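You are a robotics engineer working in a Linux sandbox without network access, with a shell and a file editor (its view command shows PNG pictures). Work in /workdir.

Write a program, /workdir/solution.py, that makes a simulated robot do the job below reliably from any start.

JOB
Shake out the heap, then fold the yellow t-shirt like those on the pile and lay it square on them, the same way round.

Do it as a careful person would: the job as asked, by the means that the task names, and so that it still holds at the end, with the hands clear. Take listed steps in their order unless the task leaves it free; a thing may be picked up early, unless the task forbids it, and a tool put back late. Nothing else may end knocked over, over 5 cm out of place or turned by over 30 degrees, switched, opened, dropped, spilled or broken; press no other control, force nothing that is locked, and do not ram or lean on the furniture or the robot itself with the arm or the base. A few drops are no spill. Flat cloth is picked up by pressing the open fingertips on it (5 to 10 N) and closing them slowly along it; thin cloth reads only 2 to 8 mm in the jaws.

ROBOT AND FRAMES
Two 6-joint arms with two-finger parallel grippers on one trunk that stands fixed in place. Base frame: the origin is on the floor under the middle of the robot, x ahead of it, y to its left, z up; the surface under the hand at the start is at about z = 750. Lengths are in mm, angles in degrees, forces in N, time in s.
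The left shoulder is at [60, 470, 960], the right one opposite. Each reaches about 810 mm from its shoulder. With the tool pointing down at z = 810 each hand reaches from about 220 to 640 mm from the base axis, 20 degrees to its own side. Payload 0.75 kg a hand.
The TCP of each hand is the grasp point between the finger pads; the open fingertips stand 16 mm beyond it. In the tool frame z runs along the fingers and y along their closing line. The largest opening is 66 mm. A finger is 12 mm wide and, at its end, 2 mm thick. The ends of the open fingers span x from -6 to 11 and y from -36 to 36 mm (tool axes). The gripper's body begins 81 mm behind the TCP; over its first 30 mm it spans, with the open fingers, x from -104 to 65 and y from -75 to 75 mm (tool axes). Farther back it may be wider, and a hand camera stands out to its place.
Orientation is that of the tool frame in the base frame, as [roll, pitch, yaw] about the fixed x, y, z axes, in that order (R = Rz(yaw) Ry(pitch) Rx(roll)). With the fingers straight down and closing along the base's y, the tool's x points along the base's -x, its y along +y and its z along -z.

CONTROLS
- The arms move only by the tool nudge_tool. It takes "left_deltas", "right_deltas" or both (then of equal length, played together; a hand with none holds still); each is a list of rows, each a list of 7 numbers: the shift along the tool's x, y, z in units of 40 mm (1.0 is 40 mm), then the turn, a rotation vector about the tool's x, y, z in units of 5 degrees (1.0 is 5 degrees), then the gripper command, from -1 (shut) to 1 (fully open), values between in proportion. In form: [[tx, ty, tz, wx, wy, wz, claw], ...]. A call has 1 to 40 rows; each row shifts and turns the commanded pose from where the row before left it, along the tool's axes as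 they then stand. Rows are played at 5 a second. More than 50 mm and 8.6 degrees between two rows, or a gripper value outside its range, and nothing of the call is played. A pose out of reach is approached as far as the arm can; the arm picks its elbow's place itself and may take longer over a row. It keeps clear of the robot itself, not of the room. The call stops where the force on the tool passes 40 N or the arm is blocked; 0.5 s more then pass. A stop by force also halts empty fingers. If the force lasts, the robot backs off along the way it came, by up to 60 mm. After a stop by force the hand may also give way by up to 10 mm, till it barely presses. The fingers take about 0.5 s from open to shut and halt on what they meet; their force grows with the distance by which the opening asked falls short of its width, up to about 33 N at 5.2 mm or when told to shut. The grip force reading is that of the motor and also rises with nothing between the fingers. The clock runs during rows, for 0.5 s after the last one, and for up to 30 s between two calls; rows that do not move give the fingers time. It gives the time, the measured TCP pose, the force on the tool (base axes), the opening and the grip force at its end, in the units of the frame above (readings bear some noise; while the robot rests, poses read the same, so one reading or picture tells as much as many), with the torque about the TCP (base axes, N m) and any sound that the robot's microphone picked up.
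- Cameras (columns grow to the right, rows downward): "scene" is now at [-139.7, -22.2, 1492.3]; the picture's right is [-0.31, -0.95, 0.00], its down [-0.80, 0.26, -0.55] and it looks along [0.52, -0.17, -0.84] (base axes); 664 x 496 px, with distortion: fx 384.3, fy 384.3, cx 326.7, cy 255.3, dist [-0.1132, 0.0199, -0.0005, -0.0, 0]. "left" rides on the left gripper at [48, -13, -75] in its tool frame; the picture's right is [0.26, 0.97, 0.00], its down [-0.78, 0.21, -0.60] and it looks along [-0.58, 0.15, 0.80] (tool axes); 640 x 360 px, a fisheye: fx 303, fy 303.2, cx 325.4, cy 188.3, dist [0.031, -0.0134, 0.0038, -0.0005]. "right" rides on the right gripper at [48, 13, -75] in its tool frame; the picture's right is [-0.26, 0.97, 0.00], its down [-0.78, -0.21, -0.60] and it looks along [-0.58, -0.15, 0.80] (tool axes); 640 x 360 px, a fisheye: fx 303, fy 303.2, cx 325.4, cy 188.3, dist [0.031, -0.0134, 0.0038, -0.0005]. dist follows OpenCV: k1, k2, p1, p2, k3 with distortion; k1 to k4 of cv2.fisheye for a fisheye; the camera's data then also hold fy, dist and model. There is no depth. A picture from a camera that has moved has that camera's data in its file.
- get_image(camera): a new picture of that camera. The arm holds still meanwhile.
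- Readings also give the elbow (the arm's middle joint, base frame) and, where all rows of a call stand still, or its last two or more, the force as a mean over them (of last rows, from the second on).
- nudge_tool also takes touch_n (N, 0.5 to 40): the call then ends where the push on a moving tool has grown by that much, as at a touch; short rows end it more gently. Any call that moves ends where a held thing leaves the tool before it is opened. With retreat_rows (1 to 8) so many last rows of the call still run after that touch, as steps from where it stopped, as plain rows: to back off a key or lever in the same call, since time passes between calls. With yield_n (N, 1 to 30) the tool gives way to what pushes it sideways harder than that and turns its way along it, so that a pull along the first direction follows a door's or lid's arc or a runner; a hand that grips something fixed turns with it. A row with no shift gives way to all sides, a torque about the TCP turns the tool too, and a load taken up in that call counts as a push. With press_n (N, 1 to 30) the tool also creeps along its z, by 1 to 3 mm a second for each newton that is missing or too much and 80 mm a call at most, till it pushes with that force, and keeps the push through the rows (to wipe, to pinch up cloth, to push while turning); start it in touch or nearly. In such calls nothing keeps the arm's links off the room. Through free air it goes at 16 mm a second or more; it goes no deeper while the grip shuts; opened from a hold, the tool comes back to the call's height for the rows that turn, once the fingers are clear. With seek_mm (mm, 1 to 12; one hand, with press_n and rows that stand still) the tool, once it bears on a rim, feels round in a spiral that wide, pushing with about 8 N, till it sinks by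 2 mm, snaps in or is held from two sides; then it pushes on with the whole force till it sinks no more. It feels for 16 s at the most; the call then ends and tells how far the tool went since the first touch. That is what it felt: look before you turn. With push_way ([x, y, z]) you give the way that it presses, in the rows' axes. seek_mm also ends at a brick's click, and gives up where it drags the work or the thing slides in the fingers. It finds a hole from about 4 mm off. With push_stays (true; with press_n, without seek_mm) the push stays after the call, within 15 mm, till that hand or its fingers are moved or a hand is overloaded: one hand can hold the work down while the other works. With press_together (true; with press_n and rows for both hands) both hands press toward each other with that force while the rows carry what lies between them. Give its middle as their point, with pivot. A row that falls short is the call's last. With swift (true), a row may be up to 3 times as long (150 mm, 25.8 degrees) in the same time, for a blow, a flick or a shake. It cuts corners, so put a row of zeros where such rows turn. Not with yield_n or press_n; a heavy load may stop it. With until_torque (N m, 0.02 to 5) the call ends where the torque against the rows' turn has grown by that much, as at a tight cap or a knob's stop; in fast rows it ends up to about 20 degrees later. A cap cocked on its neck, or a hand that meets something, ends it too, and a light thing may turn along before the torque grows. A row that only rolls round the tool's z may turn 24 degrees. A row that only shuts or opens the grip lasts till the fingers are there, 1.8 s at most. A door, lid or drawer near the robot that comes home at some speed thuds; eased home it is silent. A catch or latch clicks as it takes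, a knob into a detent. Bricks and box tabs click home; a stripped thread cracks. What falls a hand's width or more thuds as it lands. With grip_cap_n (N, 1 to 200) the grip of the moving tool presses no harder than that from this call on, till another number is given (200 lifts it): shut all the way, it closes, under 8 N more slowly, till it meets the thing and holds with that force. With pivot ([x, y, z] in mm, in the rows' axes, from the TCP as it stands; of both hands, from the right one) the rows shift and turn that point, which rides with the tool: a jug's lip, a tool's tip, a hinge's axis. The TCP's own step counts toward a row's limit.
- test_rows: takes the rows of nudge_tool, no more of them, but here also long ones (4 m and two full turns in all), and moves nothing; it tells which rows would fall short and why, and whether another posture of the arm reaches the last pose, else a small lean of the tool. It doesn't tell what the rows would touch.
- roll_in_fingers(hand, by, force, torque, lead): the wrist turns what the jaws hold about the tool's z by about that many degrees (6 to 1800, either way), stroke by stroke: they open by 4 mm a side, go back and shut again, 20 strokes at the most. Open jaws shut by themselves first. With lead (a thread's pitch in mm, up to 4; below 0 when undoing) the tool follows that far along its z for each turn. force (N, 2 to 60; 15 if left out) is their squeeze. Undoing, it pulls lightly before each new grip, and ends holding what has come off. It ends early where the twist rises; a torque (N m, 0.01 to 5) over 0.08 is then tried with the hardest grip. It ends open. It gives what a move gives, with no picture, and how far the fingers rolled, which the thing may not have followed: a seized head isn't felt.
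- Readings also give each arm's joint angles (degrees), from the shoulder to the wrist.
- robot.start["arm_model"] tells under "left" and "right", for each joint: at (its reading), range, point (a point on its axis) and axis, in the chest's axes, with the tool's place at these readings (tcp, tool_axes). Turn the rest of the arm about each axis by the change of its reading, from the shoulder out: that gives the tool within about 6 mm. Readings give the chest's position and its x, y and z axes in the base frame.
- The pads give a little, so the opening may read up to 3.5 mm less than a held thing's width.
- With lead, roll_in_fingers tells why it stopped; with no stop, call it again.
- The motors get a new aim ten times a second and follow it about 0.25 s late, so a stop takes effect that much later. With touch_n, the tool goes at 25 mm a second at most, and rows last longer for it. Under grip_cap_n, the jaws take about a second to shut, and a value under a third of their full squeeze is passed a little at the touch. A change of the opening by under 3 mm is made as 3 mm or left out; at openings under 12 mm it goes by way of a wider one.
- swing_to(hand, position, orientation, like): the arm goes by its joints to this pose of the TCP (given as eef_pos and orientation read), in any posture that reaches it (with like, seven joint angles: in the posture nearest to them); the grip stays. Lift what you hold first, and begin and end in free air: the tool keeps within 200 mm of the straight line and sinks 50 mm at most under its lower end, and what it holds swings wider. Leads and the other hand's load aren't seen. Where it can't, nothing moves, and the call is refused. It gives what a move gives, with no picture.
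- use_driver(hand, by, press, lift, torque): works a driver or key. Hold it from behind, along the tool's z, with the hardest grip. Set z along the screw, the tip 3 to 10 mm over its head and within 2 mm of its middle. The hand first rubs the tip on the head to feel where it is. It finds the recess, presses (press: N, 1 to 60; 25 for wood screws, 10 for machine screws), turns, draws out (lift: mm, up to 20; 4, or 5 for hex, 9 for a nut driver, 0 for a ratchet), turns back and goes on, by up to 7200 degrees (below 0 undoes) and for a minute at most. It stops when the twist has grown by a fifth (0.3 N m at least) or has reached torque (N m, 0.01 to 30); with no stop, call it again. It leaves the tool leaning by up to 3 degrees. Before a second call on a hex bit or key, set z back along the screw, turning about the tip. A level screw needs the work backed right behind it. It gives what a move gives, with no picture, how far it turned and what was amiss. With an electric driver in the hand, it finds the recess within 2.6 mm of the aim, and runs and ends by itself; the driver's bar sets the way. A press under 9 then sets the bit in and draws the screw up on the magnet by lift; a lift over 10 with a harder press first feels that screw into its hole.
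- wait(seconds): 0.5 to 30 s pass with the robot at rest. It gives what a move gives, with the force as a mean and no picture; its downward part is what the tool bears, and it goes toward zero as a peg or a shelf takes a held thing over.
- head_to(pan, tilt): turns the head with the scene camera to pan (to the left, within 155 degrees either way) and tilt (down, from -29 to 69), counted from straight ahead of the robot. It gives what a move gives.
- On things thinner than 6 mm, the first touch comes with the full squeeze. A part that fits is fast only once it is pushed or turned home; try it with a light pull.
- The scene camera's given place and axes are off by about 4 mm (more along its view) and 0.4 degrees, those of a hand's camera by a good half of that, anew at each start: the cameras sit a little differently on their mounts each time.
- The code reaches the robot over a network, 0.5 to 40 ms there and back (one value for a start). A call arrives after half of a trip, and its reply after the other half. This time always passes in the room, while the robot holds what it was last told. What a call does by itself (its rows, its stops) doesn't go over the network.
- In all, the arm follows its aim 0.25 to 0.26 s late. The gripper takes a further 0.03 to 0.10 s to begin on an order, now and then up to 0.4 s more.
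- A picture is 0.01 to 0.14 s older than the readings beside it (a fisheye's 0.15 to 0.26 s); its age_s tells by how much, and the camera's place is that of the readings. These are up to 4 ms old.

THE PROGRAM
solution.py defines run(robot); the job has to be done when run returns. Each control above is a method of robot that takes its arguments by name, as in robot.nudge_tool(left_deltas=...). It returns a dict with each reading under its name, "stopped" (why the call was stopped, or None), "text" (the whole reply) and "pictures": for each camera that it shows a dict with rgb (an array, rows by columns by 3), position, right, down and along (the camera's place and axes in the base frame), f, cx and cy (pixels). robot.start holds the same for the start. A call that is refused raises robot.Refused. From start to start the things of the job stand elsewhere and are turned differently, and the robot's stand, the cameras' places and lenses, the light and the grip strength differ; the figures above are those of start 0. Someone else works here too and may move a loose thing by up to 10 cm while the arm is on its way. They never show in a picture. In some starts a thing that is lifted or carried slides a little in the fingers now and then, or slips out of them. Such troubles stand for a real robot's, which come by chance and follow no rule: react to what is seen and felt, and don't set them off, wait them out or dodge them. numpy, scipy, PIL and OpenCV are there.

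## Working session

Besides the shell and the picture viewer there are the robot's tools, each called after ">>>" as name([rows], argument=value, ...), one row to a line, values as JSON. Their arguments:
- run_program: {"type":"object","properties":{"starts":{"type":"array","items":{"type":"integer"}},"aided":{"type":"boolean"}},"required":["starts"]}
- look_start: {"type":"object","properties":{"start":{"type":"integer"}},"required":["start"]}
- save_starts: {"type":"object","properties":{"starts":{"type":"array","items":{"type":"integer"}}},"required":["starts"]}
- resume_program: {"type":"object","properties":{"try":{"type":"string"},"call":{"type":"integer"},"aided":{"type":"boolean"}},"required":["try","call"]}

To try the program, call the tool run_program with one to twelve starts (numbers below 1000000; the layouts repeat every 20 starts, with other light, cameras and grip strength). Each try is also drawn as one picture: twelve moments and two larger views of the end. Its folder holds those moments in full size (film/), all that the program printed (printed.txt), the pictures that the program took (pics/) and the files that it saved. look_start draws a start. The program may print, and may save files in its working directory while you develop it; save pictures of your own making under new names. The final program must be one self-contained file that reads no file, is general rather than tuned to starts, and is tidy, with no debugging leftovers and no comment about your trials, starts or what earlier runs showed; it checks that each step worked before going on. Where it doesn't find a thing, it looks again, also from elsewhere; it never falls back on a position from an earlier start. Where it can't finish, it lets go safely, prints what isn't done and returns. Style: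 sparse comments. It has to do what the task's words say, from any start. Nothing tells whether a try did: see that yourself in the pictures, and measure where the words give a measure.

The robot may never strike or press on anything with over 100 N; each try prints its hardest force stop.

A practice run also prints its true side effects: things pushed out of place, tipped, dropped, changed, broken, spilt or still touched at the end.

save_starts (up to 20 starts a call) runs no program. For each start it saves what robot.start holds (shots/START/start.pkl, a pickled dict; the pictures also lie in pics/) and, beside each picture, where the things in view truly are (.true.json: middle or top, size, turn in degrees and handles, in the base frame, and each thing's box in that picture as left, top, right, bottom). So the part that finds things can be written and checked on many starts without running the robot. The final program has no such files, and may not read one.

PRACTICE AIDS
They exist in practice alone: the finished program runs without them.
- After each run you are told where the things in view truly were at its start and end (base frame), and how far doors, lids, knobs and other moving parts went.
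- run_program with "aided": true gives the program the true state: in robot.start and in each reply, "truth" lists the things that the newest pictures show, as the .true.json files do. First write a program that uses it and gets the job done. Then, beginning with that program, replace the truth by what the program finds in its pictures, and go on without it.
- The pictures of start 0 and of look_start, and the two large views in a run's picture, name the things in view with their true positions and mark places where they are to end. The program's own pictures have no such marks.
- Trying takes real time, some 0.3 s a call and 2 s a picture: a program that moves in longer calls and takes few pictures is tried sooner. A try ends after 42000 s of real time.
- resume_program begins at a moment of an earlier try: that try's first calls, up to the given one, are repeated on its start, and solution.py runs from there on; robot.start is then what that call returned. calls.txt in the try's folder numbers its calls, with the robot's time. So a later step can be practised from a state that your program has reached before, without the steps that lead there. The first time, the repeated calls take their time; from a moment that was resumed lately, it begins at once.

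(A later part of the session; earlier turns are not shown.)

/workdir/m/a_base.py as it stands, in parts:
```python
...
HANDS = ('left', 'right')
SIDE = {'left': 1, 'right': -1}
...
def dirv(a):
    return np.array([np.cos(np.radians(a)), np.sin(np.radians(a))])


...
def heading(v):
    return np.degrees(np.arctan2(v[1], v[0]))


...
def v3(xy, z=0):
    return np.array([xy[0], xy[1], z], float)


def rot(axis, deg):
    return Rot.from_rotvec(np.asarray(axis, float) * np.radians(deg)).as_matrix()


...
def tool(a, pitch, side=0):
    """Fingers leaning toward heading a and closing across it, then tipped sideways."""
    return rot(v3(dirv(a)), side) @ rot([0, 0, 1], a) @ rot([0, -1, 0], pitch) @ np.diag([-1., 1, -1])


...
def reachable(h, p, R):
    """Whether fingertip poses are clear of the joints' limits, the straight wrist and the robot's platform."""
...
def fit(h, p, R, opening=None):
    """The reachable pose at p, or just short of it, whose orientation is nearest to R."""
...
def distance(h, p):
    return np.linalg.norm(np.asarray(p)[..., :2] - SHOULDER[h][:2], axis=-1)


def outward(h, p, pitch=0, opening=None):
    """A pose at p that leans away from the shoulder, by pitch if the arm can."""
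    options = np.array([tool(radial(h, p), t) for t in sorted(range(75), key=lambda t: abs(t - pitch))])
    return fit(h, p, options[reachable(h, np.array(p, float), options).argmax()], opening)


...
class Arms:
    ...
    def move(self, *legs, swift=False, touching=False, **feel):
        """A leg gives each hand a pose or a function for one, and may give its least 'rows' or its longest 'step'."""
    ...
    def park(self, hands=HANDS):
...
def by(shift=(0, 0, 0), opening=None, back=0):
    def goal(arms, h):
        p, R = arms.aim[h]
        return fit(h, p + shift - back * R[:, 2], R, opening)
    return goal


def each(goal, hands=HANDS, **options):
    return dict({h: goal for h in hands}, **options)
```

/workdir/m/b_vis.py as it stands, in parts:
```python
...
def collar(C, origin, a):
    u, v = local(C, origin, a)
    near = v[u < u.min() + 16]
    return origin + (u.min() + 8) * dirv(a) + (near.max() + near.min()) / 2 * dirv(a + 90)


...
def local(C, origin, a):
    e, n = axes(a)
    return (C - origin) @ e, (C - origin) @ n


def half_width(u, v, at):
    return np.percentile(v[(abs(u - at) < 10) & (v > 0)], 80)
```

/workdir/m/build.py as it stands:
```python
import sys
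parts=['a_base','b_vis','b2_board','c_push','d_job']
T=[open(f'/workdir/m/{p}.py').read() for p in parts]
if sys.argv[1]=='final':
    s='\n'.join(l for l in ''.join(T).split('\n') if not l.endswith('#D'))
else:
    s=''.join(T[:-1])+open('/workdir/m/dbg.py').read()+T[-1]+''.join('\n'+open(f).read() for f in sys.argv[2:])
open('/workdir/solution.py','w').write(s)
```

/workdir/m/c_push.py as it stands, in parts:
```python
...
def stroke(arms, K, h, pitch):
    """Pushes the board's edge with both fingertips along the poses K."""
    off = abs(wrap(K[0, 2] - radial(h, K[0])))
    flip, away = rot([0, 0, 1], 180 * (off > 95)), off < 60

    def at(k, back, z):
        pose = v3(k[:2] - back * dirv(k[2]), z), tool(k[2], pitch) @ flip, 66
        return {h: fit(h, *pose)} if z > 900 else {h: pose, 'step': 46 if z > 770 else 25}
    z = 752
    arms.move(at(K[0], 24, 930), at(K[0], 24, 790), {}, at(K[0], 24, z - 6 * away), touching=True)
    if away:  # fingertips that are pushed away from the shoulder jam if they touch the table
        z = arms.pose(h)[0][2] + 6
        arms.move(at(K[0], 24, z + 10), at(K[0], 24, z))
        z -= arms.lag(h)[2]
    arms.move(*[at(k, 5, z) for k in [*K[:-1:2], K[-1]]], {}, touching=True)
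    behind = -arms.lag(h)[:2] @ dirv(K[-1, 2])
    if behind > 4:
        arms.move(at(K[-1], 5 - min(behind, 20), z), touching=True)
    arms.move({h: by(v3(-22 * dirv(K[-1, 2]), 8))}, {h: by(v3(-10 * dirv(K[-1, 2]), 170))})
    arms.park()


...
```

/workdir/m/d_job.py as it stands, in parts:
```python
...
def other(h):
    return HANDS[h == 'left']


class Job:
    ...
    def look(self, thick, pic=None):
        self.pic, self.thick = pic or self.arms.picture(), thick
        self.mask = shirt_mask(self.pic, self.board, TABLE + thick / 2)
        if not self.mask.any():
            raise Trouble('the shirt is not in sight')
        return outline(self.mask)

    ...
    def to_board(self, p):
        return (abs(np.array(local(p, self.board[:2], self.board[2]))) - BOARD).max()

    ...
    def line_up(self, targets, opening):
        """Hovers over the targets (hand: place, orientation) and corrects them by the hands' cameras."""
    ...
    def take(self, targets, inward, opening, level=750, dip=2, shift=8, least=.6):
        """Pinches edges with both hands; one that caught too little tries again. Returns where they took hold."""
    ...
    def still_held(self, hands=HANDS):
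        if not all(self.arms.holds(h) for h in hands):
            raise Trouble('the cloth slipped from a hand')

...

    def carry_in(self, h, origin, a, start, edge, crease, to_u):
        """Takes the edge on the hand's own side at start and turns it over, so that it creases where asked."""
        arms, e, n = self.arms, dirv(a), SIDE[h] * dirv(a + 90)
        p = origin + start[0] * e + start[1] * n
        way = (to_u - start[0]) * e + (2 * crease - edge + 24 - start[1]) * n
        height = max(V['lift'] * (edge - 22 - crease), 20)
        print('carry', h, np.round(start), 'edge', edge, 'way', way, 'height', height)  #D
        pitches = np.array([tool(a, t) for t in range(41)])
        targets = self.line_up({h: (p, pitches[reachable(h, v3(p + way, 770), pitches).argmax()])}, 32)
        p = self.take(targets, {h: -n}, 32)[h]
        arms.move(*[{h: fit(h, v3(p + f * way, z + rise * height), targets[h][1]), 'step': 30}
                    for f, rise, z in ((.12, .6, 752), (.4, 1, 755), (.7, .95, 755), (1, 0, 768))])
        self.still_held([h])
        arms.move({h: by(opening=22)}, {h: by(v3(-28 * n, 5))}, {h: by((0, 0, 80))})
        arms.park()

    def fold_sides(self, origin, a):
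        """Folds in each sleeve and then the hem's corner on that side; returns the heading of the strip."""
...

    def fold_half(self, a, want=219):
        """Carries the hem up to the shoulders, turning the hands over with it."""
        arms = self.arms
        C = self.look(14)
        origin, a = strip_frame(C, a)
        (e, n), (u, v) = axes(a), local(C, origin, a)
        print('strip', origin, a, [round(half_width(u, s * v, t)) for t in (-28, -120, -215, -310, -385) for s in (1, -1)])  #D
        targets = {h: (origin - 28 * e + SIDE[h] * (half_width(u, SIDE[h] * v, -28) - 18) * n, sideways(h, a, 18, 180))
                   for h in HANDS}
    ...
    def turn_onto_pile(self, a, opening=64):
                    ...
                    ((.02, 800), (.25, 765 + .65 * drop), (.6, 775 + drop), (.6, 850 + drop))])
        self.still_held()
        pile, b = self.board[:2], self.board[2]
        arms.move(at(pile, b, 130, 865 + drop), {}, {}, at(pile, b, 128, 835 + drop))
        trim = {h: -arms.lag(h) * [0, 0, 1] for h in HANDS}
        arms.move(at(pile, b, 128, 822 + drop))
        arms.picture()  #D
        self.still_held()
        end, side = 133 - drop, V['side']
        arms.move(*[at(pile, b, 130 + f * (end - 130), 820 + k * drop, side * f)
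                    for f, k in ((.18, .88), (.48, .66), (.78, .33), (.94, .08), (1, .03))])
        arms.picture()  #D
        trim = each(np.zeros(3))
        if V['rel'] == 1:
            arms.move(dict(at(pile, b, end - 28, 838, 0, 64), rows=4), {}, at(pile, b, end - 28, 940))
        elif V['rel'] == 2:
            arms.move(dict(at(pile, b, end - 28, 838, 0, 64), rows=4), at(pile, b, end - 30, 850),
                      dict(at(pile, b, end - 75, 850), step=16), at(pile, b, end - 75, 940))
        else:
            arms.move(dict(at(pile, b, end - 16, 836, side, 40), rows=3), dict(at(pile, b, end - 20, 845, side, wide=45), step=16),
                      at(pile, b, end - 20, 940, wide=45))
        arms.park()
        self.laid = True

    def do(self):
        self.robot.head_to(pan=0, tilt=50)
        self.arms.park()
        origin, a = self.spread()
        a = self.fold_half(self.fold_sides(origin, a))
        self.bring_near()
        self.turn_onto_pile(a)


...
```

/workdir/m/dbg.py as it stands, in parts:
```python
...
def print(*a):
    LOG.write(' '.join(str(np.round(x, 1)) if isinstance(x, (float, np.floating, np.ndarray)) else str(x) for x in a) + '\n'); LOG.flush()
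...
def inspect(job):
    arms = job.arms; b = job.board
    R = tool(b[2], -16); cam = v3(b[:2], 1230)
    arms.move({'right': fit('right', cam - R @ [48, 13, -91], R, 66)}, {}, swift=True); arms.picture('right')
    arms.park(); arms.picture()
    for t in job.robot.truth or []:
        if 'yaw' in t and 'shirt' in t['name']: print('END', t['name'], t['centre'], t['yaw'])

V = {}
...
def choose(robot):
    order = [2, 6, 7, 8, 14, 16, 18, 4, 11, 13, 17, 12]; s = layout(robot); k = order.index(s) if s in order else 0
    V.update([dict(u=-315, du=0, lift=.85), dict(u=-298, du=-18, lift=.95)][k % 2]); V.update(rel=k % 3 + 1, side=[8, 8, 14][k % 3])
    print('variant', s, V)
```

```bash
cd /workdir && cat m/r_push.py m/dry.py m/fake.py m/res.py m/seq.py m/raw.py m/hang.py; ls runs | tail -30
```

```text
def run(robot):
    robot = Spy(robot)
    job = Job(robot); arms = job.arms; s = layout(robot)
    robot.head_to(pan=0, tilt=50); arms.park()
    k0 = {7: 0, 9: 1, 14: 2, 17: 3, 19: 4, 0: 5, 3: 0, 11: 2, 5: 4, 2: 1, 12: 3, 1: 5}[s]
    for k in range(k0, k0 + 3):
        var = k % 6
        arms.picture(); b = robot.true('shirt board')
        e, n = axes(b[2]); K = b[:2] - 130 * e - 40 * n * np.sign(b[2])
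        def at(d, z, step=25): return {'right': (v3(K + d * e, z), tool(b[2], 0), 66), 'step': 46 if z > 770 else step}
        def here(): return (arms.pose('right')[0][:2] - K) @ e, arms.pose('right')[0][2]
        def tell(tag): print('  P', tag, np.round(here()), 'F', np.round(local(np.array(arms.state['right_contact_force'][:2]), 0, b[2])), np.round(arms.state['right_contact_force'][2]), (arms.state['stopped'] or '')[:90])
        print('METHOD', var, 'dist', distance('right', K), 'off', b[2] - radial('right', K))
        arms.move(at(-24, 930), at(-24, 790), {}, at(-24, 754), touching=True); tell('down')
        if var == 0:
            for d in range(-9, 26, 4):
                arms.move(at(d, 756), touching=True); tell(d)
                if arms.state['stopped']: break
        elif var in (1, 2):
            arms.move(at(12, 753), touching=True, touch_n=14); tell('touch'); d, z = here(); up = (6, 10)[var - 1]
            arms.move(at(d + 4, z + up), at(d + 32, z + up), {}, touching=True); tell('push')
        elif var == 3:
            arms.move(at(-12, 752), at(8, 761, 10), at(28, 762), {}, touching=True); tell('ramp')
        elif var == 4:
            arms.move(at(28, 754, 6), {}, touching=True, yield_n=3); tell('yield')
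        elif var == 5:
            arms.move(at(28, 760), {}, touching=True); tell('high')
        arms.move({'right': by(v3(-20 * e, 8))}, {'right': by((0, 0, 170))}); arms.park()
        arms.picture(); print('  MOVED', np.round((robot.true('shirt board') - b)[:2] @ e))
import sys,os,importlib.util; sys.path[:0]=['/workdir','/workdir/m']
os.chdir('/workdir/tmp')
sp=importlib.util.spec_from_file_location('fk','/workdir/m/fake.py'); fk=importlib.util.module_from_spec(sp); sp.loader.exec_module(fk)
import solution as so, numpy as np, cv2, time
def place(q,o,a): return np.array(o)+q[:,:1]*so.dirv(a)+q[:,1:]*so.dirv(a+90)
def sym(L): return np.array(L+[(u,-v) for u,v in L[::-1]],float)
AFTER_A=sym([(0,157),(-170,157),(-190,230),(-270,230)])
FLAT=sym([(0,157),(-260,157),(-300,230),(-370,210),(-432,50)])
STRIP=sym([(0,69),(-412,92),(-428,50),(-415,1)])
PACK=sym([(-152,95),(-352,88),(-371,50),(-358,1)])
real=so.shirt_mask
for s in map(int,sys.argv[1:]):
    f=fk.Fake(s); st={'k':0}; rng=np.random.default_rng(s); A=rng.uniform(-4,4); O=so.HEM+rng.uniform(-10,10,2)+[6,0]
    def sm(pic,pile,z):
        if st['k']==0: return real(pic,st['b0'],z)
        q={1:place(AFTER_A,(520,80),rng.uniform(-1,1)-15),2:place(FLAT,O,A),3:place(STRIP,O,A),4:place(PACK,O,A)}[st['k']]
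        m=np.zeros((len(so.XS),len(so.YS)),np.uint8); cv2.fillPoly(m,[so.to_px(q).astype(np.int32)],1); return m
    so.shirt_mask=sm; so.hand_offset=lambda *a:np.zeros(6); so.find_tip=lambda pic,g,w,z:g
    def board(pic=None,last=None):
        t=[t for t in f.truth if t['name']=='shirt board'][0]; return np.array([*t['centre'][:2],so.wrap(t['yaw']+90)])
    so.find_board=board; st['b0']=board()
    def stroke(arms,K,h,p,o=so.__dict__.setdefault('o_stroke',so.stroke)):
        o(arms,K,h,p); b=board(); d=K[-1,2]-K[0,2]; c=K[-1,:2]+so.turned(b[:2]-K[0,:2],d)+rng.normal(0,7,2); d+=rng.normal(0,3)
        print('   stroke',st['k'],h,p,np.round(b),'->',np.round(c),round(b[2]+d),'left',round(so.stretch_of_left(np.r_[c,b[2]+d])))
        for t in f.truth[1:]: t['centre'][:2]=c; t['yaw']=b[2]+d-90
    so.stroke=stroke
    def stage(name,k):
        o=so.__dict__.setdefault('o_'+name,getattr(so.Job,name))
        def g(self,*a,**kw):
            if name=='fold_half': st['k']=3
            r=o(self,*a,**kw); st['k']=k; return r
        setattr(so.Job,name,g)
    for name,k in (("hang_by_ends",1),("shake_by_hem",2),("fold_half",4)): stage(name,k)
    so.Job.stretch=lambda self,m,z,p,slack,span:(self.arms.move(so.pair(m,230 if span>300 else 152,z,p)),230 if span>300 else 152)[1]; so.table_mask=lambda p:((so.GRID[...,1]>-620)&(so.GRID[...,0]<900)).astype(np.uint8); so.Arms.width=lambda s,h:max(s.state[h+'_gripper_width'],7)
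    t0=time.time(); so.run(f); print(s,'time',round(f.t),'cpu',round(time.time()-t0),[l.strip().split(', in ')[-1] for l in open('log.txt') if 'SHORT' in l or 'Not done' in l or 'again' in l or 'File' in l]); os.system('cp log.txt last.txt'); so.LOG.truncate(0); so.LOG.seek(0)
import pickle, json, sys, numpy as np
sys.path.insert(0,'/workdir/lib')
import ik, fake as f0
from scipy.spatial.transform import Rotation as Rot
class Fake(f0.Fake):
    def swing_to(s, hand, position, orientation, like=None):
        s.p[hand]=np.array(position); s.R[hand]=Rot.from_euler('xyz',orientation,degrees=True).as_matrix()
        s.q[hand]=ik.ik(hand,np.array(like)[ik.J],s.p[hand],s.R[hand])[0]; s.t+=2
        return s.reply()
    def reply(s):
        r=f0.Fake.reply(s)
        for h in s.q: r[h+'_contact_force']=[0,0,max(0,3*(757-(s.p[h]+16*s.R[h][:,2])[2]))]
        return r
    def nudge_tool(s, **k):
        r=f0.Fake.nudge_tool(s, **k)
        for h in s.q:
            if s.q[h][4]<8 or abs(s.q[h][3])>140: s.w(h+' wrist',1,np.round(s.q[h]).tolist())
        if s.warn:
            f=sys._getframe(1); t=[]
            while f: t.append(f'{f.f_code.co_name}:{f.f_lineno}'); f=f.f_back
            w={k:v for k,v in s.warn.items() if 'low' not in k or 'pinch' not in str(t)}; s.warn={}
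            if w: print('   ',[x for x in t if not x.startswith(('move','call','nudge'))][:3],w)
        return r
"""python3 m/res.py RUN : the end state on the pile, from above"""
import sys,re; sys.path.insert(0,'/workdir/m')
from lab import *
T=[]
for d in sorted(sum([glob.glob(f'/workdir/runs/{r}'+('' if 'start' in r else '_start*')) for r in sys.argv[1:]],[]),key=lambda d:(d.split('/')[-1][:3],int(d.split('start')[-1]))):
    L=open(d+'/log.txt').read()
    if 'inspect' not in L: continue
    R=sorted(glob.glob(d+'/pics/*right.png'))
    im=cv2.resize(cv2.imread(R[-1])[:250,170:480],None,fx=1.5,fy=1.5,interpolation=cv2.INTER_CUBIC)[::-1,::-1].copy()
    v=re.findall(r'^variant.*',L,re.M); cv2.putText(im,d.split('/')[-1]+' '+re.sub(r"[{}' ]",'',v[0].split('{')[1] if v and '{' in v[0] else ''),(5,15),0,.45,(255,0,0),1)
    T.append(im)
mont(T,4)
"""python3 m/seq.py RUN starts tags : top views of scene pictures with true marks"""
import sys,re,ast; sys.path.insert(0,'/workdir/m')
from lab import *
n=lib('a_base','b_vis')
def shots(run,s):
    d=f'/workdir/runs/{run}_start{s}'; L=open(d+'/log.txt').read().split('\n'); G=[]
    for i,l in enumerate(L):
        if re.match(r'#\d+ get_image',l):
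            m=re.match(r'    T (\[\[.*\]\]) (\[.*?\])',L[i+1]); G.append((l.split()[2],m and (np.array(ast.literal_eval(m[1])),np.array(ast.literal_eval(m[2])))))
    F=sorted(glob.glob(d+'/pics/*.png')); F=F[len(F)-len(G):]
    return [(f,g,t) for f,(g,t) in zip(F,G)]
def view(f,t,z,x=(700,190),y=(270,-270),k=.8):
    U,V=np.meshgrid(np.arange(x[0],x[1],-1/k),np.arange(y[0],y[1],-1/k),indexing='ij')
    im=n['sample'](load(f),np.dstack([U,V]),z)[...,::-1].astype(np.uint8).copy()
    if t:
        for p,c in [(q,(0,0,255)) for q in t[0]]+[(t[1],(255,0,0))]:
            cv2.circle(im,(int((y[0]-p[1])*k),int((x[0]-p[0])*k)),3,c,-1)
    return im
if __name__=='__main__':
    run=sys.argv[1]; T=[]; specs=[a.split(':') for a in sys.argv[3:]]
    for s in sys.argv[2].split(','):
        S=shots(run,s)
        for tag,k,z,*w in specs:
            m=[q for q in S if re.search(tag,q[1]) and q[1].endswith('.s')]
            w=int(w[0]) if w else 270
            im=view(m[int(k)][0],m[int(k)][2],int(z),y=(w,-w)) if -len(m)<=int(k)<len(m) else np.zeros((408,int(w*1.6),3),np.uint8)
            cv2.putText(im,s,(4,14),0,.5,(255,0,0),2); T.append(im)
    per=len(specs); rows=[np.hstack(T[i:i+per]) for i in range(0,len(T),per)]
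    mont(rows,max(1,2100//rows[0].shape[1]))
"""python3 m/raw.py RUN starts tag:k[:cam] ... : crops of raw pictures"""
import sys; sys.path.insert(0,'/workdir/m')
from seq import *
run=sys.argv[1]; T=[]; specs=[a.split(':') for a in sys.argv[3:]]
for s in sys.argv[2].split(','):
    S=shots(run,s)
    for tag,k,*c in specs:
        cam=c[0] if c else 's'
        m=[q for q in S if re.search(tag,q[1]) and q[1].endswith('.'+cam)]
        if -len(m)<=int(k)<len(m):
            im=cv2.imread(m[int(k)][0]); im=cv2.resize(im[110:410,230:600],(444,360)) if cam=='s' else cv2.resize(im[:,98:542],(444,360))
        else: im=np.zeros((360,444,3),np.uint8)
        cv2.putText(im,s,(4,14),0,.5,(255,0,0),2); T.append(im)
per=len(specs); rows=[np.hstack(T[i:i+per]) for i in range(0,len(T),per)]
mont(rows,max(1,1800//rows[0].shape[1]))
"""python3 m/hang.py RUN : the neck's place on the table, hanging and at the end"""
import sys,re,ast; sys.path.insert(0,'/workdir/m')
from seq import *
n=lib('a_base','b_vis','b2_board'); local,axes,dirv=n['local'],n['axes'],n['dirv']
A=lambda s:np.array(re.findall(r'-?\d+\.?\d*(?:e[-+]\d+)?',s),float)
T=[]
for d in sorted(sum([glob.glob(f'/workdir/runs/{r}_start*') for r in sys.argv[1:]],[]),key=lambda d:(d.split('/')[-1][:3],int(d.split('start')[-1]))):
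    L=open(d+'/log.txt').read(); run,s=d.split('/')[-1].split('_start')
    if 'inspect' not in L: continue
    pre,post=L.rsplit('\npacket',1)
    bl=re.findall(r'^board (\[.*?\]) true (\[.*?\])',pre,re.M)[-1]; b,bt=A(bl[0]),A(bl[1])
    pk=A(post.split('\n')[0]); S=shots(run,s)
    k=[i for i,q in enumerate(S) if q[1].startswith('turn_onto_pile') and q[1].endswith('.s')]
    before=[q for q in S[:k[0]] if q[1].endswith('.s')][-1]
    hang=S[k[0]]; laid=S[k[-1]]; end=[q for q in S[k[-1]+1:] if q[1].endswith('.s')][0]
    blk=post.split('get_image turn_onto_pile')[0].split('\n'); l,r=[A(x)[:3] for x in blk if x.startswith('    l ') or x.startswith('    r ')][-2:]
    nk=lambda q:np.round(local(q[2][1][:2],bt[:2],bt[2])).astype(int).tolist()
    cam=b-bt
    e,nn=axes(b[2]); mid=(l+r)/2
    V,Z=np.meshgrid(np.arange(170,-170,-1.),np.arange(mid[2]+50,mid[2]-250,-1.))
    u0=local(mid[:2],b[:2],b[2])[0]
    im=n['sample'](load(hang[0]),b[:2]+u0*e+V[...,None]*nn,Z)
    m=n['yellow'](im/np.array([230,220,210.])); 
    lab=cv2.connectedComponents(m)[1]; m=lab==lab[130,170]
    mids=[(V[0][m[i]].max()+V[0][m[i]].min())/2 if m[i].any() else 0 for i in (90,140,190)]
    print(s,'b',bt.round(),'cam',np.round(local(cam[:2],0,b[2])),'table v',round(local(before[2][1][:2],pk[:2]-cam[:2],pk[2])[1]),'hands',np.round(local(mid[:2],bt[:2],bt[2])),'dz',l[2]-r[2],'hang',nk(hang),'L',mid[2]-hang[2][1][2],'laid',nk(laid),'end',nk(end),'sil',mids)
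    im=im[...,::-1].astype(np.uint8).copy(); cv2.line(im,(170,0),(170,300),(255,0,0),1); cv2.putText(im,s,(4,14),0,.5,(255,0,0),2); T.append(im)
mont(T,5)
031_start19
031_start3
031_start4
031_start5
031_start7
031_start9
032_start11
032_start12
032_start13
032_start14
032_start16
032_start17
032_start18
032_start2
032_start4
032_start6
032_start7
032_start8
033_start0
033_start1
033_start11
033_start12
033_start14
033_start17
033_start19
033_start2
033_start3
033_start5
033_start7
033_start9
```

```bash
cd /workdir && for s in 7 9 14 17 19 0 3 11 5 2 12 1; do echo "== $s"; grep -E "METHOD|  P |MOVED" runs/033_start$s/log.txt | grep -A4 -E "METHOD [14]" | cut -c1-150; done; grep -h -A4 "yield" runs/033_start17/log.txt | head -20; grep -B6 "P yield" runs/033_start17/log.txt
```

```text
== 7
METHOD 1 dist 198.7 off 13.6
  P down [-24. 755.] F [ 1. -2.] 3.0 
  P touch [ -6. 752.] F [3. 1.] -2.0 stopped in row 2 (right hand): the force on the tool changed by as much as was asked; the 
  P push [ 18. 757.] F [-11.  -2.] 6.0 
  MOVED 20.0
== 9
METHOD 1 dist 256.8 off -44.6
  P down [-20. 758.] F [1. 1.] 4.0 
  P touch [ -5. 756.] F [0. 0.] 4.0 stopped in row 2 (right hand): the force on the tool changed by as much as was asked; the 
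  P push [ 22. 760.] F [-9. -4.] 2.0 
  MOVED 22.0
== 14
METHOD 4 dist 224.4 off 16.6
  P down [-24. 755.] F [ 1. -1.] 3.0 
  P yield [ 16. 758.] F [-7.  1.] -1.0 
  MOVED 19.0
== 17
METHOD 4 dist 258.2 off -17.6
  P down [-20. 758.] F [1. 0.] 2.0 
  P yield [ 21. 761.] F [-8.  0.] 2.0 
  MOVED 22.0
METHOD 5 dist 279.5 off -16.3
== 19
METHOD 4 dist 216.7 off -13.3
  P down [-19. 758.] F [1. 0.] 3.0 
  P yield [ 17. 761.] F [-13.  -1.] 4.0 
  MOVED 18.0
METHOD 5 dist 236.1 off -14.7
== 0
METHOD 1 dist 268.5 off -34.2
  P down [-20. 759.] F [2. 0.] 3.0 
  P touch [ -3. 755.] F [2. 1.] 2.0 stopped in row 2 (right hand): the force on the tool changed by as much as was asked; the 
  P push [ 18. 761.] F [-12.  -3.] 4.0 
  MOVED 21.0
== 3
METHOD 1 dist 280.1 off 40.3
  P down [-19. 756.] F [-0. -1.] 3.0 
  P touch [ -5. 754.] F [ 2. -2.] 2.0 stopped in row 2 (right hand): the force on the tool changed by as much as was asked; the 
  P push [ 21. 758.] F [-10.   4.] 4.0 
  MOVED 24.0
== 11
METHOD 4 dist 266.8 off 5.5
  P down [-26. 756.] F [ 2. -1.] 4.0 
  P yield [ 14. 757.] F [1. 1.] -6.0 
  MOVED 16.0
== 5
METHOD 4 dist 324.9 off -43.4
  P down [-20. 757.] F [0. 2.] 3.0 
  P yield [ 19. 756.] F [-9. -2.] 3.0 
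  MOVED 23.0
METHOD 5 dist 343.5 off -41.9
== 2
METHOD 1 dist 366.0 off -72.0
  P down [-22. 760.] F [1. 2.] 3.0 
  P touch [ -2. 756.] F [-10.  -9.] 6.0 
  P push [ 21. 762.] F [-6. -6.] 1.0 
  MOVED 21.0
== 12
METHOD 4 dist 314.7 off 0.9
  P down [-18. 758.] F [ 2. -1.] 4.0 
  P yield [ 20. 759.] F [-11.  -1.] 3.0 
  MOVED 18.0
METHOD 5 dist 334.6 off 3.3
== 1
METHOD 1 dist 333.7 off 27.8
  P down [-19. 761.] F [ 2. -1.] 2.0 
  P touch [ -5. 756.] F [ 3. -2.] 4.0 stopped in row 2 (right hand): the force on the tool changed by as much as was asked; the 
  P push [ 18. 760.] F [-10.   2.] 2.0 
  MOVED 19.0
  P yield [ 21. 761.] F [-8.  0.] 2.0 
#12 nudge_tool  dt 3 18:22 clock 16.1 stop None
    r [303, -375, 933] lag [-5, 0, 1] F [0, 0, -3] w 65.8 q [2, 67, 14]
#13 nudge_tool park dt 2 18:22 clock 17.1 stop None
    l [292, 499, 1027] lag [2, -1, -3] F [3, 1, 1] w 46.1 q [1, 87, -18]
METHOD 4 dist 258.2 off -17.6
#10 nudge_tool  dt 4 18:22 clock 12.0 stop None
    r [280, -372, 758] lag [4, 5, 4] F [1, 0, 2] w 65.8 q [2, 24, 18]
  P down [-20. 758.] F [1. 0.] 2.0 
#11 nudge_tool  dt 7 18:22 clock 14.6 stop None
    r [320, -368, 761] lag [-8, 5, 7] F [-8, 0, 2] w 65.9 q [4, 30, 12]
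  P yield [ 21. 761.] F [-8.  0.] 2.0 
```

```bash
cd /workdir && cp m/d_job.py m/d_job_032.bak && python3 - <<'E'
import re
p='/workdir/m/d_job.py'; s=open(p).read()
a=s.index('    def carry_in('); b=s.index('    def fold_half(')
s=s[:a]+'''    def fold_side(self, far, origin, a):
        """Folds one side in: the hand of that side takes the hem's corner, the other one the sleeve."""
        arms, near, C = self.arms, other(far), self.look(8)
        a = heading(origin - collar(C, origin, a))
        e, n, (u, v) = dirv(a), SIDE[far] * dirv(a + 90), local(C, origin, a)
        print('measure', a, [round(half_width(u, s * v, t)) for t in (-35, -120, -215, -310, -385) for s in (1, -1)])  #D
        hem, sleeve = half_width(u, SIDE[far] * v, -35) - 4, min(half_width(u, SIDE[far] * v, -310) - 12, 214)
        start = {far: origin - 30 * e + hem * n, near: origin - 310 * e + sleeve * n}
        while sleeve > 150 and (distance(near, start[near]) > 728 or self.to_board(start[near]) < 14):
            sleeve, start[near] = sleeve - 2, start[near] - 2 * n
        way = {far: (180 - 2 * hem) * n + 8 * e, near: (242 - 2 * sleeve) * n}
        height = {far: min(.85 * (hem - 89), 62), near: .65 * (sleeve - 84)}
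        print('fold', far, hem, sleeve)  #D
        pitches = np.array([tool(a, t) for t in range(41)])
        turn = {far: pitches[reachable(far, v3(start[far] + way[far], 770), pitches).argmax()],
                near: outward(near, v3(start[near], 742))[1]}
        targets = self.line_up({h: (start[h], turn[h]) for h in HANDS}, 32)
        G = self.take(targets, each(-n), 32)

        def at(h, f, rise, z):
            p = v3(G[h] + f * way[h], z + rise * height[h])
            if h == far:
                return fit(h, p, targets[h][1])
            return fit(h, p, outward(h, p, 22)[1] @ rot([0, 0, -1], SIDE[h] * V['roll'] * min(1, 1.5 * f)))
        arms.move(*[dict({h: at(h, *point) for h in HANDS}, step=30)
                    for point in ((.12, .6, 752), (.4, 1, 755), (.7, .95, 755), (1, 0, 768))])
        self.still_held()
        arms.move(each(by(opening=22)), {far: by(v3(-28 * n, 5)), near: by(v3(-15 * n, 12))}, each(by((0, 0, 80))))
        arms.park()
        return a

'''+s[b:]
a=s.index("        if V['rel'] == 1:"); b=s.index("        arms.park()\n        self.laid")
s=s[:a]+'''        arms.move(dict(at(pile, b, end - 28, 838, 0, 64), rows=4), at(pile, b, end - 30, 850),
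                  dict(at(pile, b, end - 75, 850), step=16), at(pile, b, end - 75, 940))
'''+s[b:]
s=s.replace("end, side = 133 - drop, V['side']","end, side = 133 - drop, 8")
s=s.replace("        a = self.fold_half(self.fold_sides(origin, a))\n","        a = self.fold_half(self.fold_side('left', origin, self.fold_side('right', origin, a)))\n")
open(p,'w').write(s)

p='/workdir/m/c_push.py'; s=open(p).read()
a=s.index("    z = 752\n"); b=s.index("    behind =")
s=s[:a]+'''    z = 752 + 2 * away
    arms.move(at(K[0], 24, 930), at(K[0], 24, 790), {}, at(K[0], 24, z), touching=True)
    if away:  # pushed away from the shoulder, the fingertips jam on the table unless they give way
        K = K[min(2, len(K) - 1):]
        arms.move(dict(at(K[0], 5, z), step=6), {}, touching=True, yield_n=3)
        arms.adrift.add(h)
    arms.move(*[at(k, 5, z) for k in [*K[:-1:2], K[-1]]], {}, touching=True)
'''+s[b:]
s=s.replace("off > 95)), off < 60","off > 95)), off < 80")
open(p,'w').write(s)

p='/workdir/m/dbg.py'; s=open(p).read()
s=s.replace("R = tool(b[2], -16); cam = v3(b[:2], 1230)","R = tool(b[2], -16); cam = v3(b[:2] - 70 * dirv(b[2]), 1230)")
a=s.index("    V.update([dict(u"); b=s.index("    print('variant'")
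s=s[:a]+"    V.update(roll=[0, 80][k % 2])\n"+s[b:]
open(p,'w').write(s)
E
python3 m/build.py dev && python3 m/dry.py 2 6 7 14 12 | grep -v platform
```

```text
   stroke 0 right 14 [ 427. -331.  -31.] -> [ 375. -432.] 0 left 948
    ['fold_half:997', 'g:31', 'do:1046'] {'hands': (-41, 2)}
   stroke 4 right 14 [ 375. -432.   -0.] -> [ 381. -211.] 1 left 762
   stroke 4 right 0 [ 381. -211.    1.] -> [ 372. -295.] -22 left 887
   stroke 4 right 0 [ 372. -295.  -22.] -> [ 422. -337.] -29 left 966
2 time 148 cpu 3 []
   stroke 0 right 14 [ 497. -311.  -27.] -> [ 484. -331.] -16 left 965
    ['fold_half:997', 'g:31', 'do:1046'] {'hands': (-38, 2)}
    ['fold_half:998', 'g:31', 'do:1046'] {'hands': (-38, 1)}
   stroke 4 right 0 [ 484. -331.  -16.] -> [ 381. -313.] -11 left 879
   stroke 4 right 14 [ 381. -313.  -11.] -> [ 371. -231.] 5 left 764
   stroke 4 right 14 [ 371. -231.    5.] -> [ 371. -290.] -7 left 842
   stroke 4 right 14 [ 371. -290.   -7.] -> [ 373. -262.] -11 left 831
   stroke 4 right 0 [ 373. -262.  -11.] -> [ 493. -311.] -27 left 979
6 time 169 cpu 3 []
    ['fold_half:998', 'g:31', 'do:1046'] {'hands': (-39, 1)}
   stroke 4 right 0 [ 371. -382.   16.] -> [ 423. -372.] 26 left 852
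   stroke 4 right 14 [ 423. -372.   26.] -> [ 374. -279.] 22 left 757
   stroke 4 right 14 [ 374. -279.   22.] -> [ 396. -375.] 8 left 887
   stroke 4 right 14 [ 396. -375.    8.] -> [ 356. -385.] 12 left 864
7 time 144 cpu 2 []
    ['fold_half:998', 'g:31', 'do:1046'] {'hands': (-37, 0)}
   stroke 4 right 0 [ 382. -438.   10.] -> [ 460. -427.] 26 left 916
   stroke 4 right 14 [ 460. -427.   26.] -> [ 390. -258.] 19 left 756
   stroke 4 right 14 [ 390. -258.   19.] -> [ 413. -430.] 1 left 963
   stroke 4 right 14 [ 413. -430.    1.] -> [ 388. -432.] 5 left 942
14 time 146 cpu 2 []
   stroke 0 right 14 [ 418. -234.   27.] -> [ 457. -316.] 10 left 869
    ['fold_half:998', 'g:31', 'do:1046'] {'hands': (-41, 1)}
   stroke 4 right 14 [ 457. -316.   10.] -> [ 441. -242.] 19 left 775
   stroke 4 right 0 [ 441. -242.   19.] -> [ 418. -250.] 18 left 771
12 time 136 cpu 3 []
```

>>> run_program(starts=[2,6,7,8,14,16,18,4,11,13,17,12], aided=true)

```text
start 2: the program ran to its end; ended at 238 s after 179 calls; force stops 0; side effects: none; picture: runs/034_start2/film.png
truly, at the start (base frame, mm): t-shirt middle [489.0, 43.0, 780.0], its own corners (two of the hem, then the upper outer ends) [[464.0, 37.0, 762.0], [485.0, 25.0, 751.0], [540.0, -51.0, 751.0], [473.0, 146.0, 766.0]], the middle of its top edge [543.0, 57.0, 752.0], 22% lying open; folded t-shirt middle [426.0, -332.0, 793.0], turned -120.0 degrees; folded t-shirt middle [426.0, -328.0, 772.0], turned -122.0 degrees; shirt board middle [427.0, -331.0, 756.0], turned -121.0 degrees
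truly, at the end (base frame, mm): t-shirt middle [396.0, -343.0, 821.0], its own corners (two of the hem, then the upper outer ends) [[492.0, -353.0, 813.0], [378.0, -428.0, 808.0], [373.0, -384.0, 823.0], [454.0, -322.0, 825.0]], the middle of its top edge [487.0, -439.0, 805.0], 28% lying open; folded t-shirt middle [418.0, -344.0, 793.0], turned -120.0 degrees; folded t-shirt middle [417.0, -340.0, 772.0], turned -121.0 degrees; shirt board middle [418.0, -343.0, 756.0], turned -120.0 degrees

start 6: the program ran to its end; ended at 196 s after 148 calls; force stops 0; side effects: none; picture: runs/034_start6/film.png
truly, at the start (base frame, mm): t-shirt middle [400.0, 83.0, 780.0], its own corners (two of the hem, then the upper outer ends) [[378.0, 69.0, 762.0], [402.0, 65.0, 751.0], [479.0, 12.0, 751.0], [351.0, 175.0, 766.0]], the middle of its top edge [445.0, 114.0, 752.0], 22% lying open; folded t-shirt middle [496.0, -312.0, 793.0], turned -116.0 degrees; folded t-shirt middle [496.0, -307.0, 772.0], turned -117.0 degrees; shirt board middle [497.0, -311.0, 756.0], turned -117.0 degrees
truly, at the end (base frame, mm): t-shirt middle [454.0, -294.0, 821.0], its own corners (two of the hem, then the upper outer ends) [[485.0, -278.0, 811.0], [470.0, -342.0, 815.0], [446.0, -364.0, 818.0], [521.0, -242.0, 805.0]], the middle of its top edge [560.0, -381.0, 805.0], 27% lying open; folded t-shirt middle [494.0, -315.0, 793.0], turned -124.0 degrees; folded t-shirt middle [490.0, -305.0, 772.0], turned -120.0 degrees; shirt board middle [490.0, -308.0, 756.0], turned -119.0 degrees

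start 7: the program ran to its end; ended at 94 s after 70 calls; force stops 0; side effects: none; picture: runs/034_start7/film.png
truly, at the start (base frame, mm): t-shirt middle [362.0, -95.0, 780.0], its own corners (two of the hem, then the upper outer ends) [[336.0, -97.0, 762.0], [355.0, -112.0, 751.0], [397.0, -195.0, 751.0], [362.0, 9.0, 766.0]], the middle of its top edge [417.0, -89.0, 752.0], 22% lying open; folded t-shirt middle [371.0, -383.0, 793.0], turned -73.0 degrees; folded t-shirt middle [373.0, -379.0, 772.0], turned -74.0 degrees; shirt board middle [371.0, -382.0, 756.0], turned -74.0 degrees
truly, at the end (base frame, mm): t-shirt middle [422.0, 31.0, 758.0], its own corners (two of the hem, then the upper outer ends) [[645.0, 63.0, 762.0], [633.0, 40.0, 766.0], [315.0, -23.0, 768.0], [334.0, 82.0, 759.0]], the middle of its top edge [228.0, 20.0, 752.0], 46% lying open; folded t-shirt middle [371.0, -383.0, 793.0], turned -73.0 degrees; folded t-shirt middle [373.0, -379.0, 772.0], turned -74.0 degrees; shirt board middle [371.0, -382.0, 756.0], turned -74.0 degrees

start 8: the program ran to its end; ended at 213 s after 160 calls; force stops 0; side effects: none; picture: runs/034_start8/film.png
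truly, at the start (base frame, mm): t-shirt middle [401.0, -93.0, 780.0], its own corners (two of the hem, then the upper outer ends) [[374.0, -93.0, 762.0], [392.0, -110.0, 751.0], [423.0, -196.0, 751.0], [413.0, 10.0, 766.0]], the middle of its top edge [455.0, -95.0, 752.0], 22% lying open; folded t-shirt middle [468.0, -339.0, 793.0], turned -93.0 degrees; folded t-shirt middle [469.0, -340.0, 772.0], turned -94.0 degrees; shirt board middle [467.0, -337.0, 756.0], turned -93.0 degrees
truly, at the end (base frame, mm): t-shirt middle [429.0, -349.0, 816.0], its own corners (two of the hem, then the upper outer ends) [[463.0, -314.0, 813.0], [484.0, -397.0, 809.0], [488.0, -397.0, 810.0], [459.0, -292.0, 823.0]], the middle of its top edge [532.0, -361.0, 805.0], 25% lying open; folded t-shirt middle [485.0, -346.0, 793.0], turned -95.0 degrees; folded t-shirt middle [477.0, -346.0, 772.0], turned -95.0 degrees; shirt board middle [467.0, -340.0, 756.0], turned -94.0 degrees

start 14: the program ran to its end; ended at 181 s after 143 calls; force stops 0; side effects: none; picture: runs/034_start14/film.png
truly, at the start (base frame, mm): t-shirt middle [444.0, -133.0, 780.0], its own corners (two of the hem, then the upper outer ends) [[420.0, -144.0, 762.0], [443.0, -152.0, 751.0], [511.0, -215.0, 751.0], [408.0, -36.0, 766.0]], the middle of its top edge [493.0, -109.0, 752.0], 22% lying open; folded t-shirt middle [383.0, -439.0, 793.0], turned -80.0 degrees; folded t-shirt middle [386.0, -432.0, 772.0], turned -81.0 degrees; shirt board middle [382.0, -438.0, 756.0], turned -80.0 degrees
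truly, at the end (base frame, mm): t-shirt middle [370.0, -454.0, 806.0], its own corners (two of the hem, then the upper outer ends) [[403.0, -351.0, 804.0], [424.0, -543.0, 802.0], [405.0, -510.0, 820.0], [428.0, -300.0, 760.0]], the middle of its top edge [503.0, -502.0, 805.0], 34% lying open; folded t-shirt middle [444.0, -435.0, 793.0], turned -77.0 degrees; folded t-shirt middle [443.0, -429.0, 772.0], turned -79.0 degrees; shirt board middle [414.0, -443.0, 756.0], turned -86.0 degrees

start 16: the program ran to its end; ended at 198 s after 152 calls; force stops 1, the hardest at 40 N; side effects: none; picture: runs/034_start16/film.png
truly, at the start (base frame, mm): t-shirt middle [374.0, 48.0, 780.0], its own corners (two of the hem, then the upper outer ends) [[351.0, 34.0, 762.0], [375.0, 29.0, 751.0], [449.0, -28.0, 751.0], [330.0, 142.0, 766.0]], the middle of its top edge [421.0, 76.0, 752.0], 22% lying open; folded t-shirt middle [493.0, -350.0, 793.0], turned -104.0 degrees; folded t-shirt middle [494.0, -352.0, 772.0], turned -105.0 degrees; shirt board middle [493.0, -348.0, 756.0], turned -104.0 degrees
truly, at the end (base frame, mm): t-shirt middle [454.0, -343.0, 821.0], its own corners (two of the hem, then the upper outer ends) [[497.0, -295.0, 810.0], [532.0, -374.0, 809.0], [489.0, -395.0, 818.0], [528.0, -269.0, 812.0]], the middle of its top edge [577.0, -389.0, 807.0], 28% lying open; folded t-shirt middle [481.0, -347.0, 793.0], turned -99.0 degrees; folded t-shirt middle [483.0, -353.0, 772.0], turned -100.0 degrees; shirt board middle [481.0, -346.0, 756.0], turned -100.0 degrees

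start 18: the program ran to its end; ended at 227 s after 169 calls; force stops 0; side effects: pile board was pushed out of place; picture: runs/034_start18/film.png
truly, at the start (base frame, mm): t-shirt middle [423.0, 74.0, 780.0], its own corners (two of the hem, then the upper outer ends) [[398.0, 69.0, 762.0], [419.0, 57.0, 751.0], [472.0, -20.0, 751.0], [410.0, 177.0, 766.0]], the middle of its top edge [477.0, 87.0, 752.0], 22% lying open; folded t-shirt middle [503.0, -331.0, 793.0], turned -106.0 degrees; folded t-shirt middle [503.0, -332.0, 772.0], turned -107.0 degrees; shirt board middle [503.0, -329.0, 756.0], turned -107.0 degrees
truly, at the end (base frame, mm): t-shirt middle [509.0, -323.0, 820.0], its own corners (two of the hem, then the upper outer ends) [[562.0, -290.0, 825.0], [583.0, -389.0, 810.0], [557.0, -348.0, 812.0], [518.0, -215.0, 810.0]], the middle of its top edge [635.0, -292.0, 805.0], 29% lying open; folded t-shirt middle [529.0, -322.0, 793.0], turned -72.0 degrees; folded t-shirt middle [531.0, -318.0, 772.0], turned -73.0 degrees; shirt board middle [528.0, -320.0, 756.0], turned -73.0 degrees

start 4: the program ran to its end; ended at 158 s after 124 calls; force stops 0; side effects: none; picture: runs/034_start4/film.png
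truly, at the start (base frame, mm): t-shirt middle [422.0, 59.0, 780.0], its own corners (two of the hem, then the upper outer ends) [[399.0, 47.0, 762.0], [423.0, 40.0, 751.0], [493.0, -21.0, 751.0], [383.0, 155.0, 766.0]], the middle of its top edge [471.0, 85.0, 752.0], 22% lying open; folded t-shirt middle [456.0, -353.0, 793.0], turned -64.0 degrees; folded t-shirt middle [456.0, -356.0, 772.0], turned -65.0 degrees; shirt board middle [455.0, -352.0, 756.0], turned -65.0 degrees
truly, at the end (base frame, mm): t-shirt middle [428.0, -372.0, 823.0], its own corners (two of the hem, then the upper outer ends) [[416.0, -295.0, 805.0], [478.0, -367.0, 806.0], [459.0, -423.0, 822.0], [424.0, -256.0, 811.0]], the middle of its top edge [569.0, -352.0, 805.0], 29% lying open; folded t-shirt middle [457.0, -360.0, 793.0], turned -66.0 degrees; folded t-shirt middle [458.0, -361.0, 772.0], turned -68.0 degrees; shirt board middle [456.0, -359.0, 756.0], turned -67.0 degrees

start 11: the program ran to its end; ended at 156 s after 130 calls; force stops 0; side effects: none; picture: runs/034_start11/film.png
truly, at the start (base frame, mm): t-shirt middle [330.0, 48.0, 780.0], its own corners (two of the hem, then the upper outer ends) [[306.0, 37.0, 762.0], [329.0, 30.0, 751.0], [395.0, -36.0, 751.0], [296.0, 146.0, 766.0]], the middle of its top edge [380.0, 71.0, 752.0], 22% lying open; folded t-shirt middle [424.0, -392.0, 793.0], turned -80.0 degrees; folded t-shirt middle [427.0, -385.0, 772.0], turned -81.0 degrees; shirt board middle [423.0, -391.0, 756.0], turned -80.0 degrees
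truly, at the end (base frame, mm): t-shirt middle [395.0, -376.0, 820.0], its own corners (two of the hem, then the upper outer ends) [[453.0, -321.0, 806.0], [474.0, -429.0, 808.0], [451.0, -412.0, 819.0], [443.0, -315.0, 823.0]], the middle of its top edge [518.0, -361.0, 805.0], 26% lying open; folded t-shirt middle [422.0, -386.0, 793.0], turned -82.0 degrees; folded t-shirt middle [426.0, -379.0, 772.0], turned -84.0 degrees; shirt board middle [422.0, -385.0, 756.0], turned -83.0 degrees

start 13: the program ran to its end; ended at 163 s after 127 calls; force stops 0; side effects: none; picture: runs/034_start13/film.png
truly, at the start (base frame, mm): t-shirt middle [505.0, 41.0, 780.0], its own corners (two of the hem, then the upper outer ends) [[479.0, 39.0, 762.0], [498.0, 24.0, 751.0], [541.0, -59.0, 751.0], [504.0, 145.0, 766.0]], the middle of its top edge [560.0, 47.0, 752.0], 22% lying open; folded t-shirt middle [471.0, -340.0, 793.0], turned -66.0 degrees; folded t-shirt middle [472.0, -341.0, 772.0], turned -68.0 degrees; shirt board middle [470.0, -339.0, 756.0], turned -67.0 degrees
truly, at the end (base frame, mm): t-shirt middle [465.0, -340.0, 822.0], its own corners (two of the hem, then the upper outer ends) [[496.0, -282.0, 808.0], [536.0, -354.0, 805.0], [549.0, -353.0, 806.0], [460.0, -238.0, 827.0]], the middle of its top edge [582.0, -294.0, 800.0], 27% lying open; folded t-shirt middle [471.0, -332.0, 793.0], turned -66.0 degrees; folded t-shirt middle [472.0, -333.0, 772.0], turned -67.0 degrees; shirt board middle [470.0, -331.0, 756.0], turned -66.0 degrees

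start 17: the program ran to its end; ended at 164 s after 131 calls; force stops 0; side effects: none; picture: runs/034_start17/film.png
truly, at the start (base frame, mm): t-shirt middle [382.0, 61.0, 780.0], its own corners (two of the hem, then the upper outer ends) [[360.0, 46.0, 762.0], [384.0, 42.0, 751.0], [462.0, -10.0, 751.0], [331.0, 151.0, 766.0]], the middle of its top edge [427.0, 92.0, 752.0], 22% lying open; folded t-shirt middle [408.0, -328.0, 793.0], turned -86.0 degrees; folded t-shirt middle [412.0, -325.0, 772.0], turned -88.0 degrees; shirt board middle [407.0, -327.0, 756.0], turned -87.0 degrees
truly, at the end (base frame, mm): t-shirt middle [386.0, -325.0, 823.0], its own corners (two of the hem, then the upper outer ends) [[410.0, -306.0, 808.0], [416.0, -408.0, 810.0], [428.0, -360.0, 805.0], [424.0, -251.0, 816.0]], the middle of its top edge [508.0, -318.0, 809.0], 26% lying open; folded t-shirt middle [407.0, -332.0, 793.0], turned -90.0 degrees; folded t-shirt middle [409.0, -331.0, 772.0], turned -92.0 degrees; shirt board middle [407.0, -330.0, 756.0], turned -91.0 degrees

start 12: the program ran to its end; ended at 171 s after 123 calls; force stops 0; side effects: none; picture: runs/034_start12/film.png
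truly, at the start (base frame, mm): t-shirt middle [497.0, 61.0, 780.0], its own corners (two of the hem, then the upper outer ends) [[472.0, 55.0, 762.0], [493.0, 43.0, 751.0], [548.0, -33.0, 751.0], [481.0, 164.0, 766.0]], the middle of its top edge [551.0, 75.0, 752.0], 22% lying open; folded t-shirt middle [419.0, -235.0, 793.0], turned -62.0 degrees; folded t-shirt middle [419.0, -237.0, 772.0], turned -63.0 degrees; shirt board middle [418.0, -234.0, 756.0], turned -63.0 degrees
truly, at the end (base frame, mm): t-shirt middle [392.0, -264.0, 821.0], its own corners (two of the hem, then the upper outer ends) [[430.0, -236.0, 807.0], [461.0, -288.0, 808.0], [447.0, -311.0, 815.0], [371.0, -139.0, 776.0]], the middle of its top edge [510.0, -227.0, 805.0], 28% lying open; folded t-shirt middle [424.0, -242.0, 793.0], turned -61.0 degrees; folded t-shirt middle [424.0, -245.0, 772.0], turned -62.0 degrees; shirt board middle [423.0, -241.0, 756.0], turned -61.0 degrees
```

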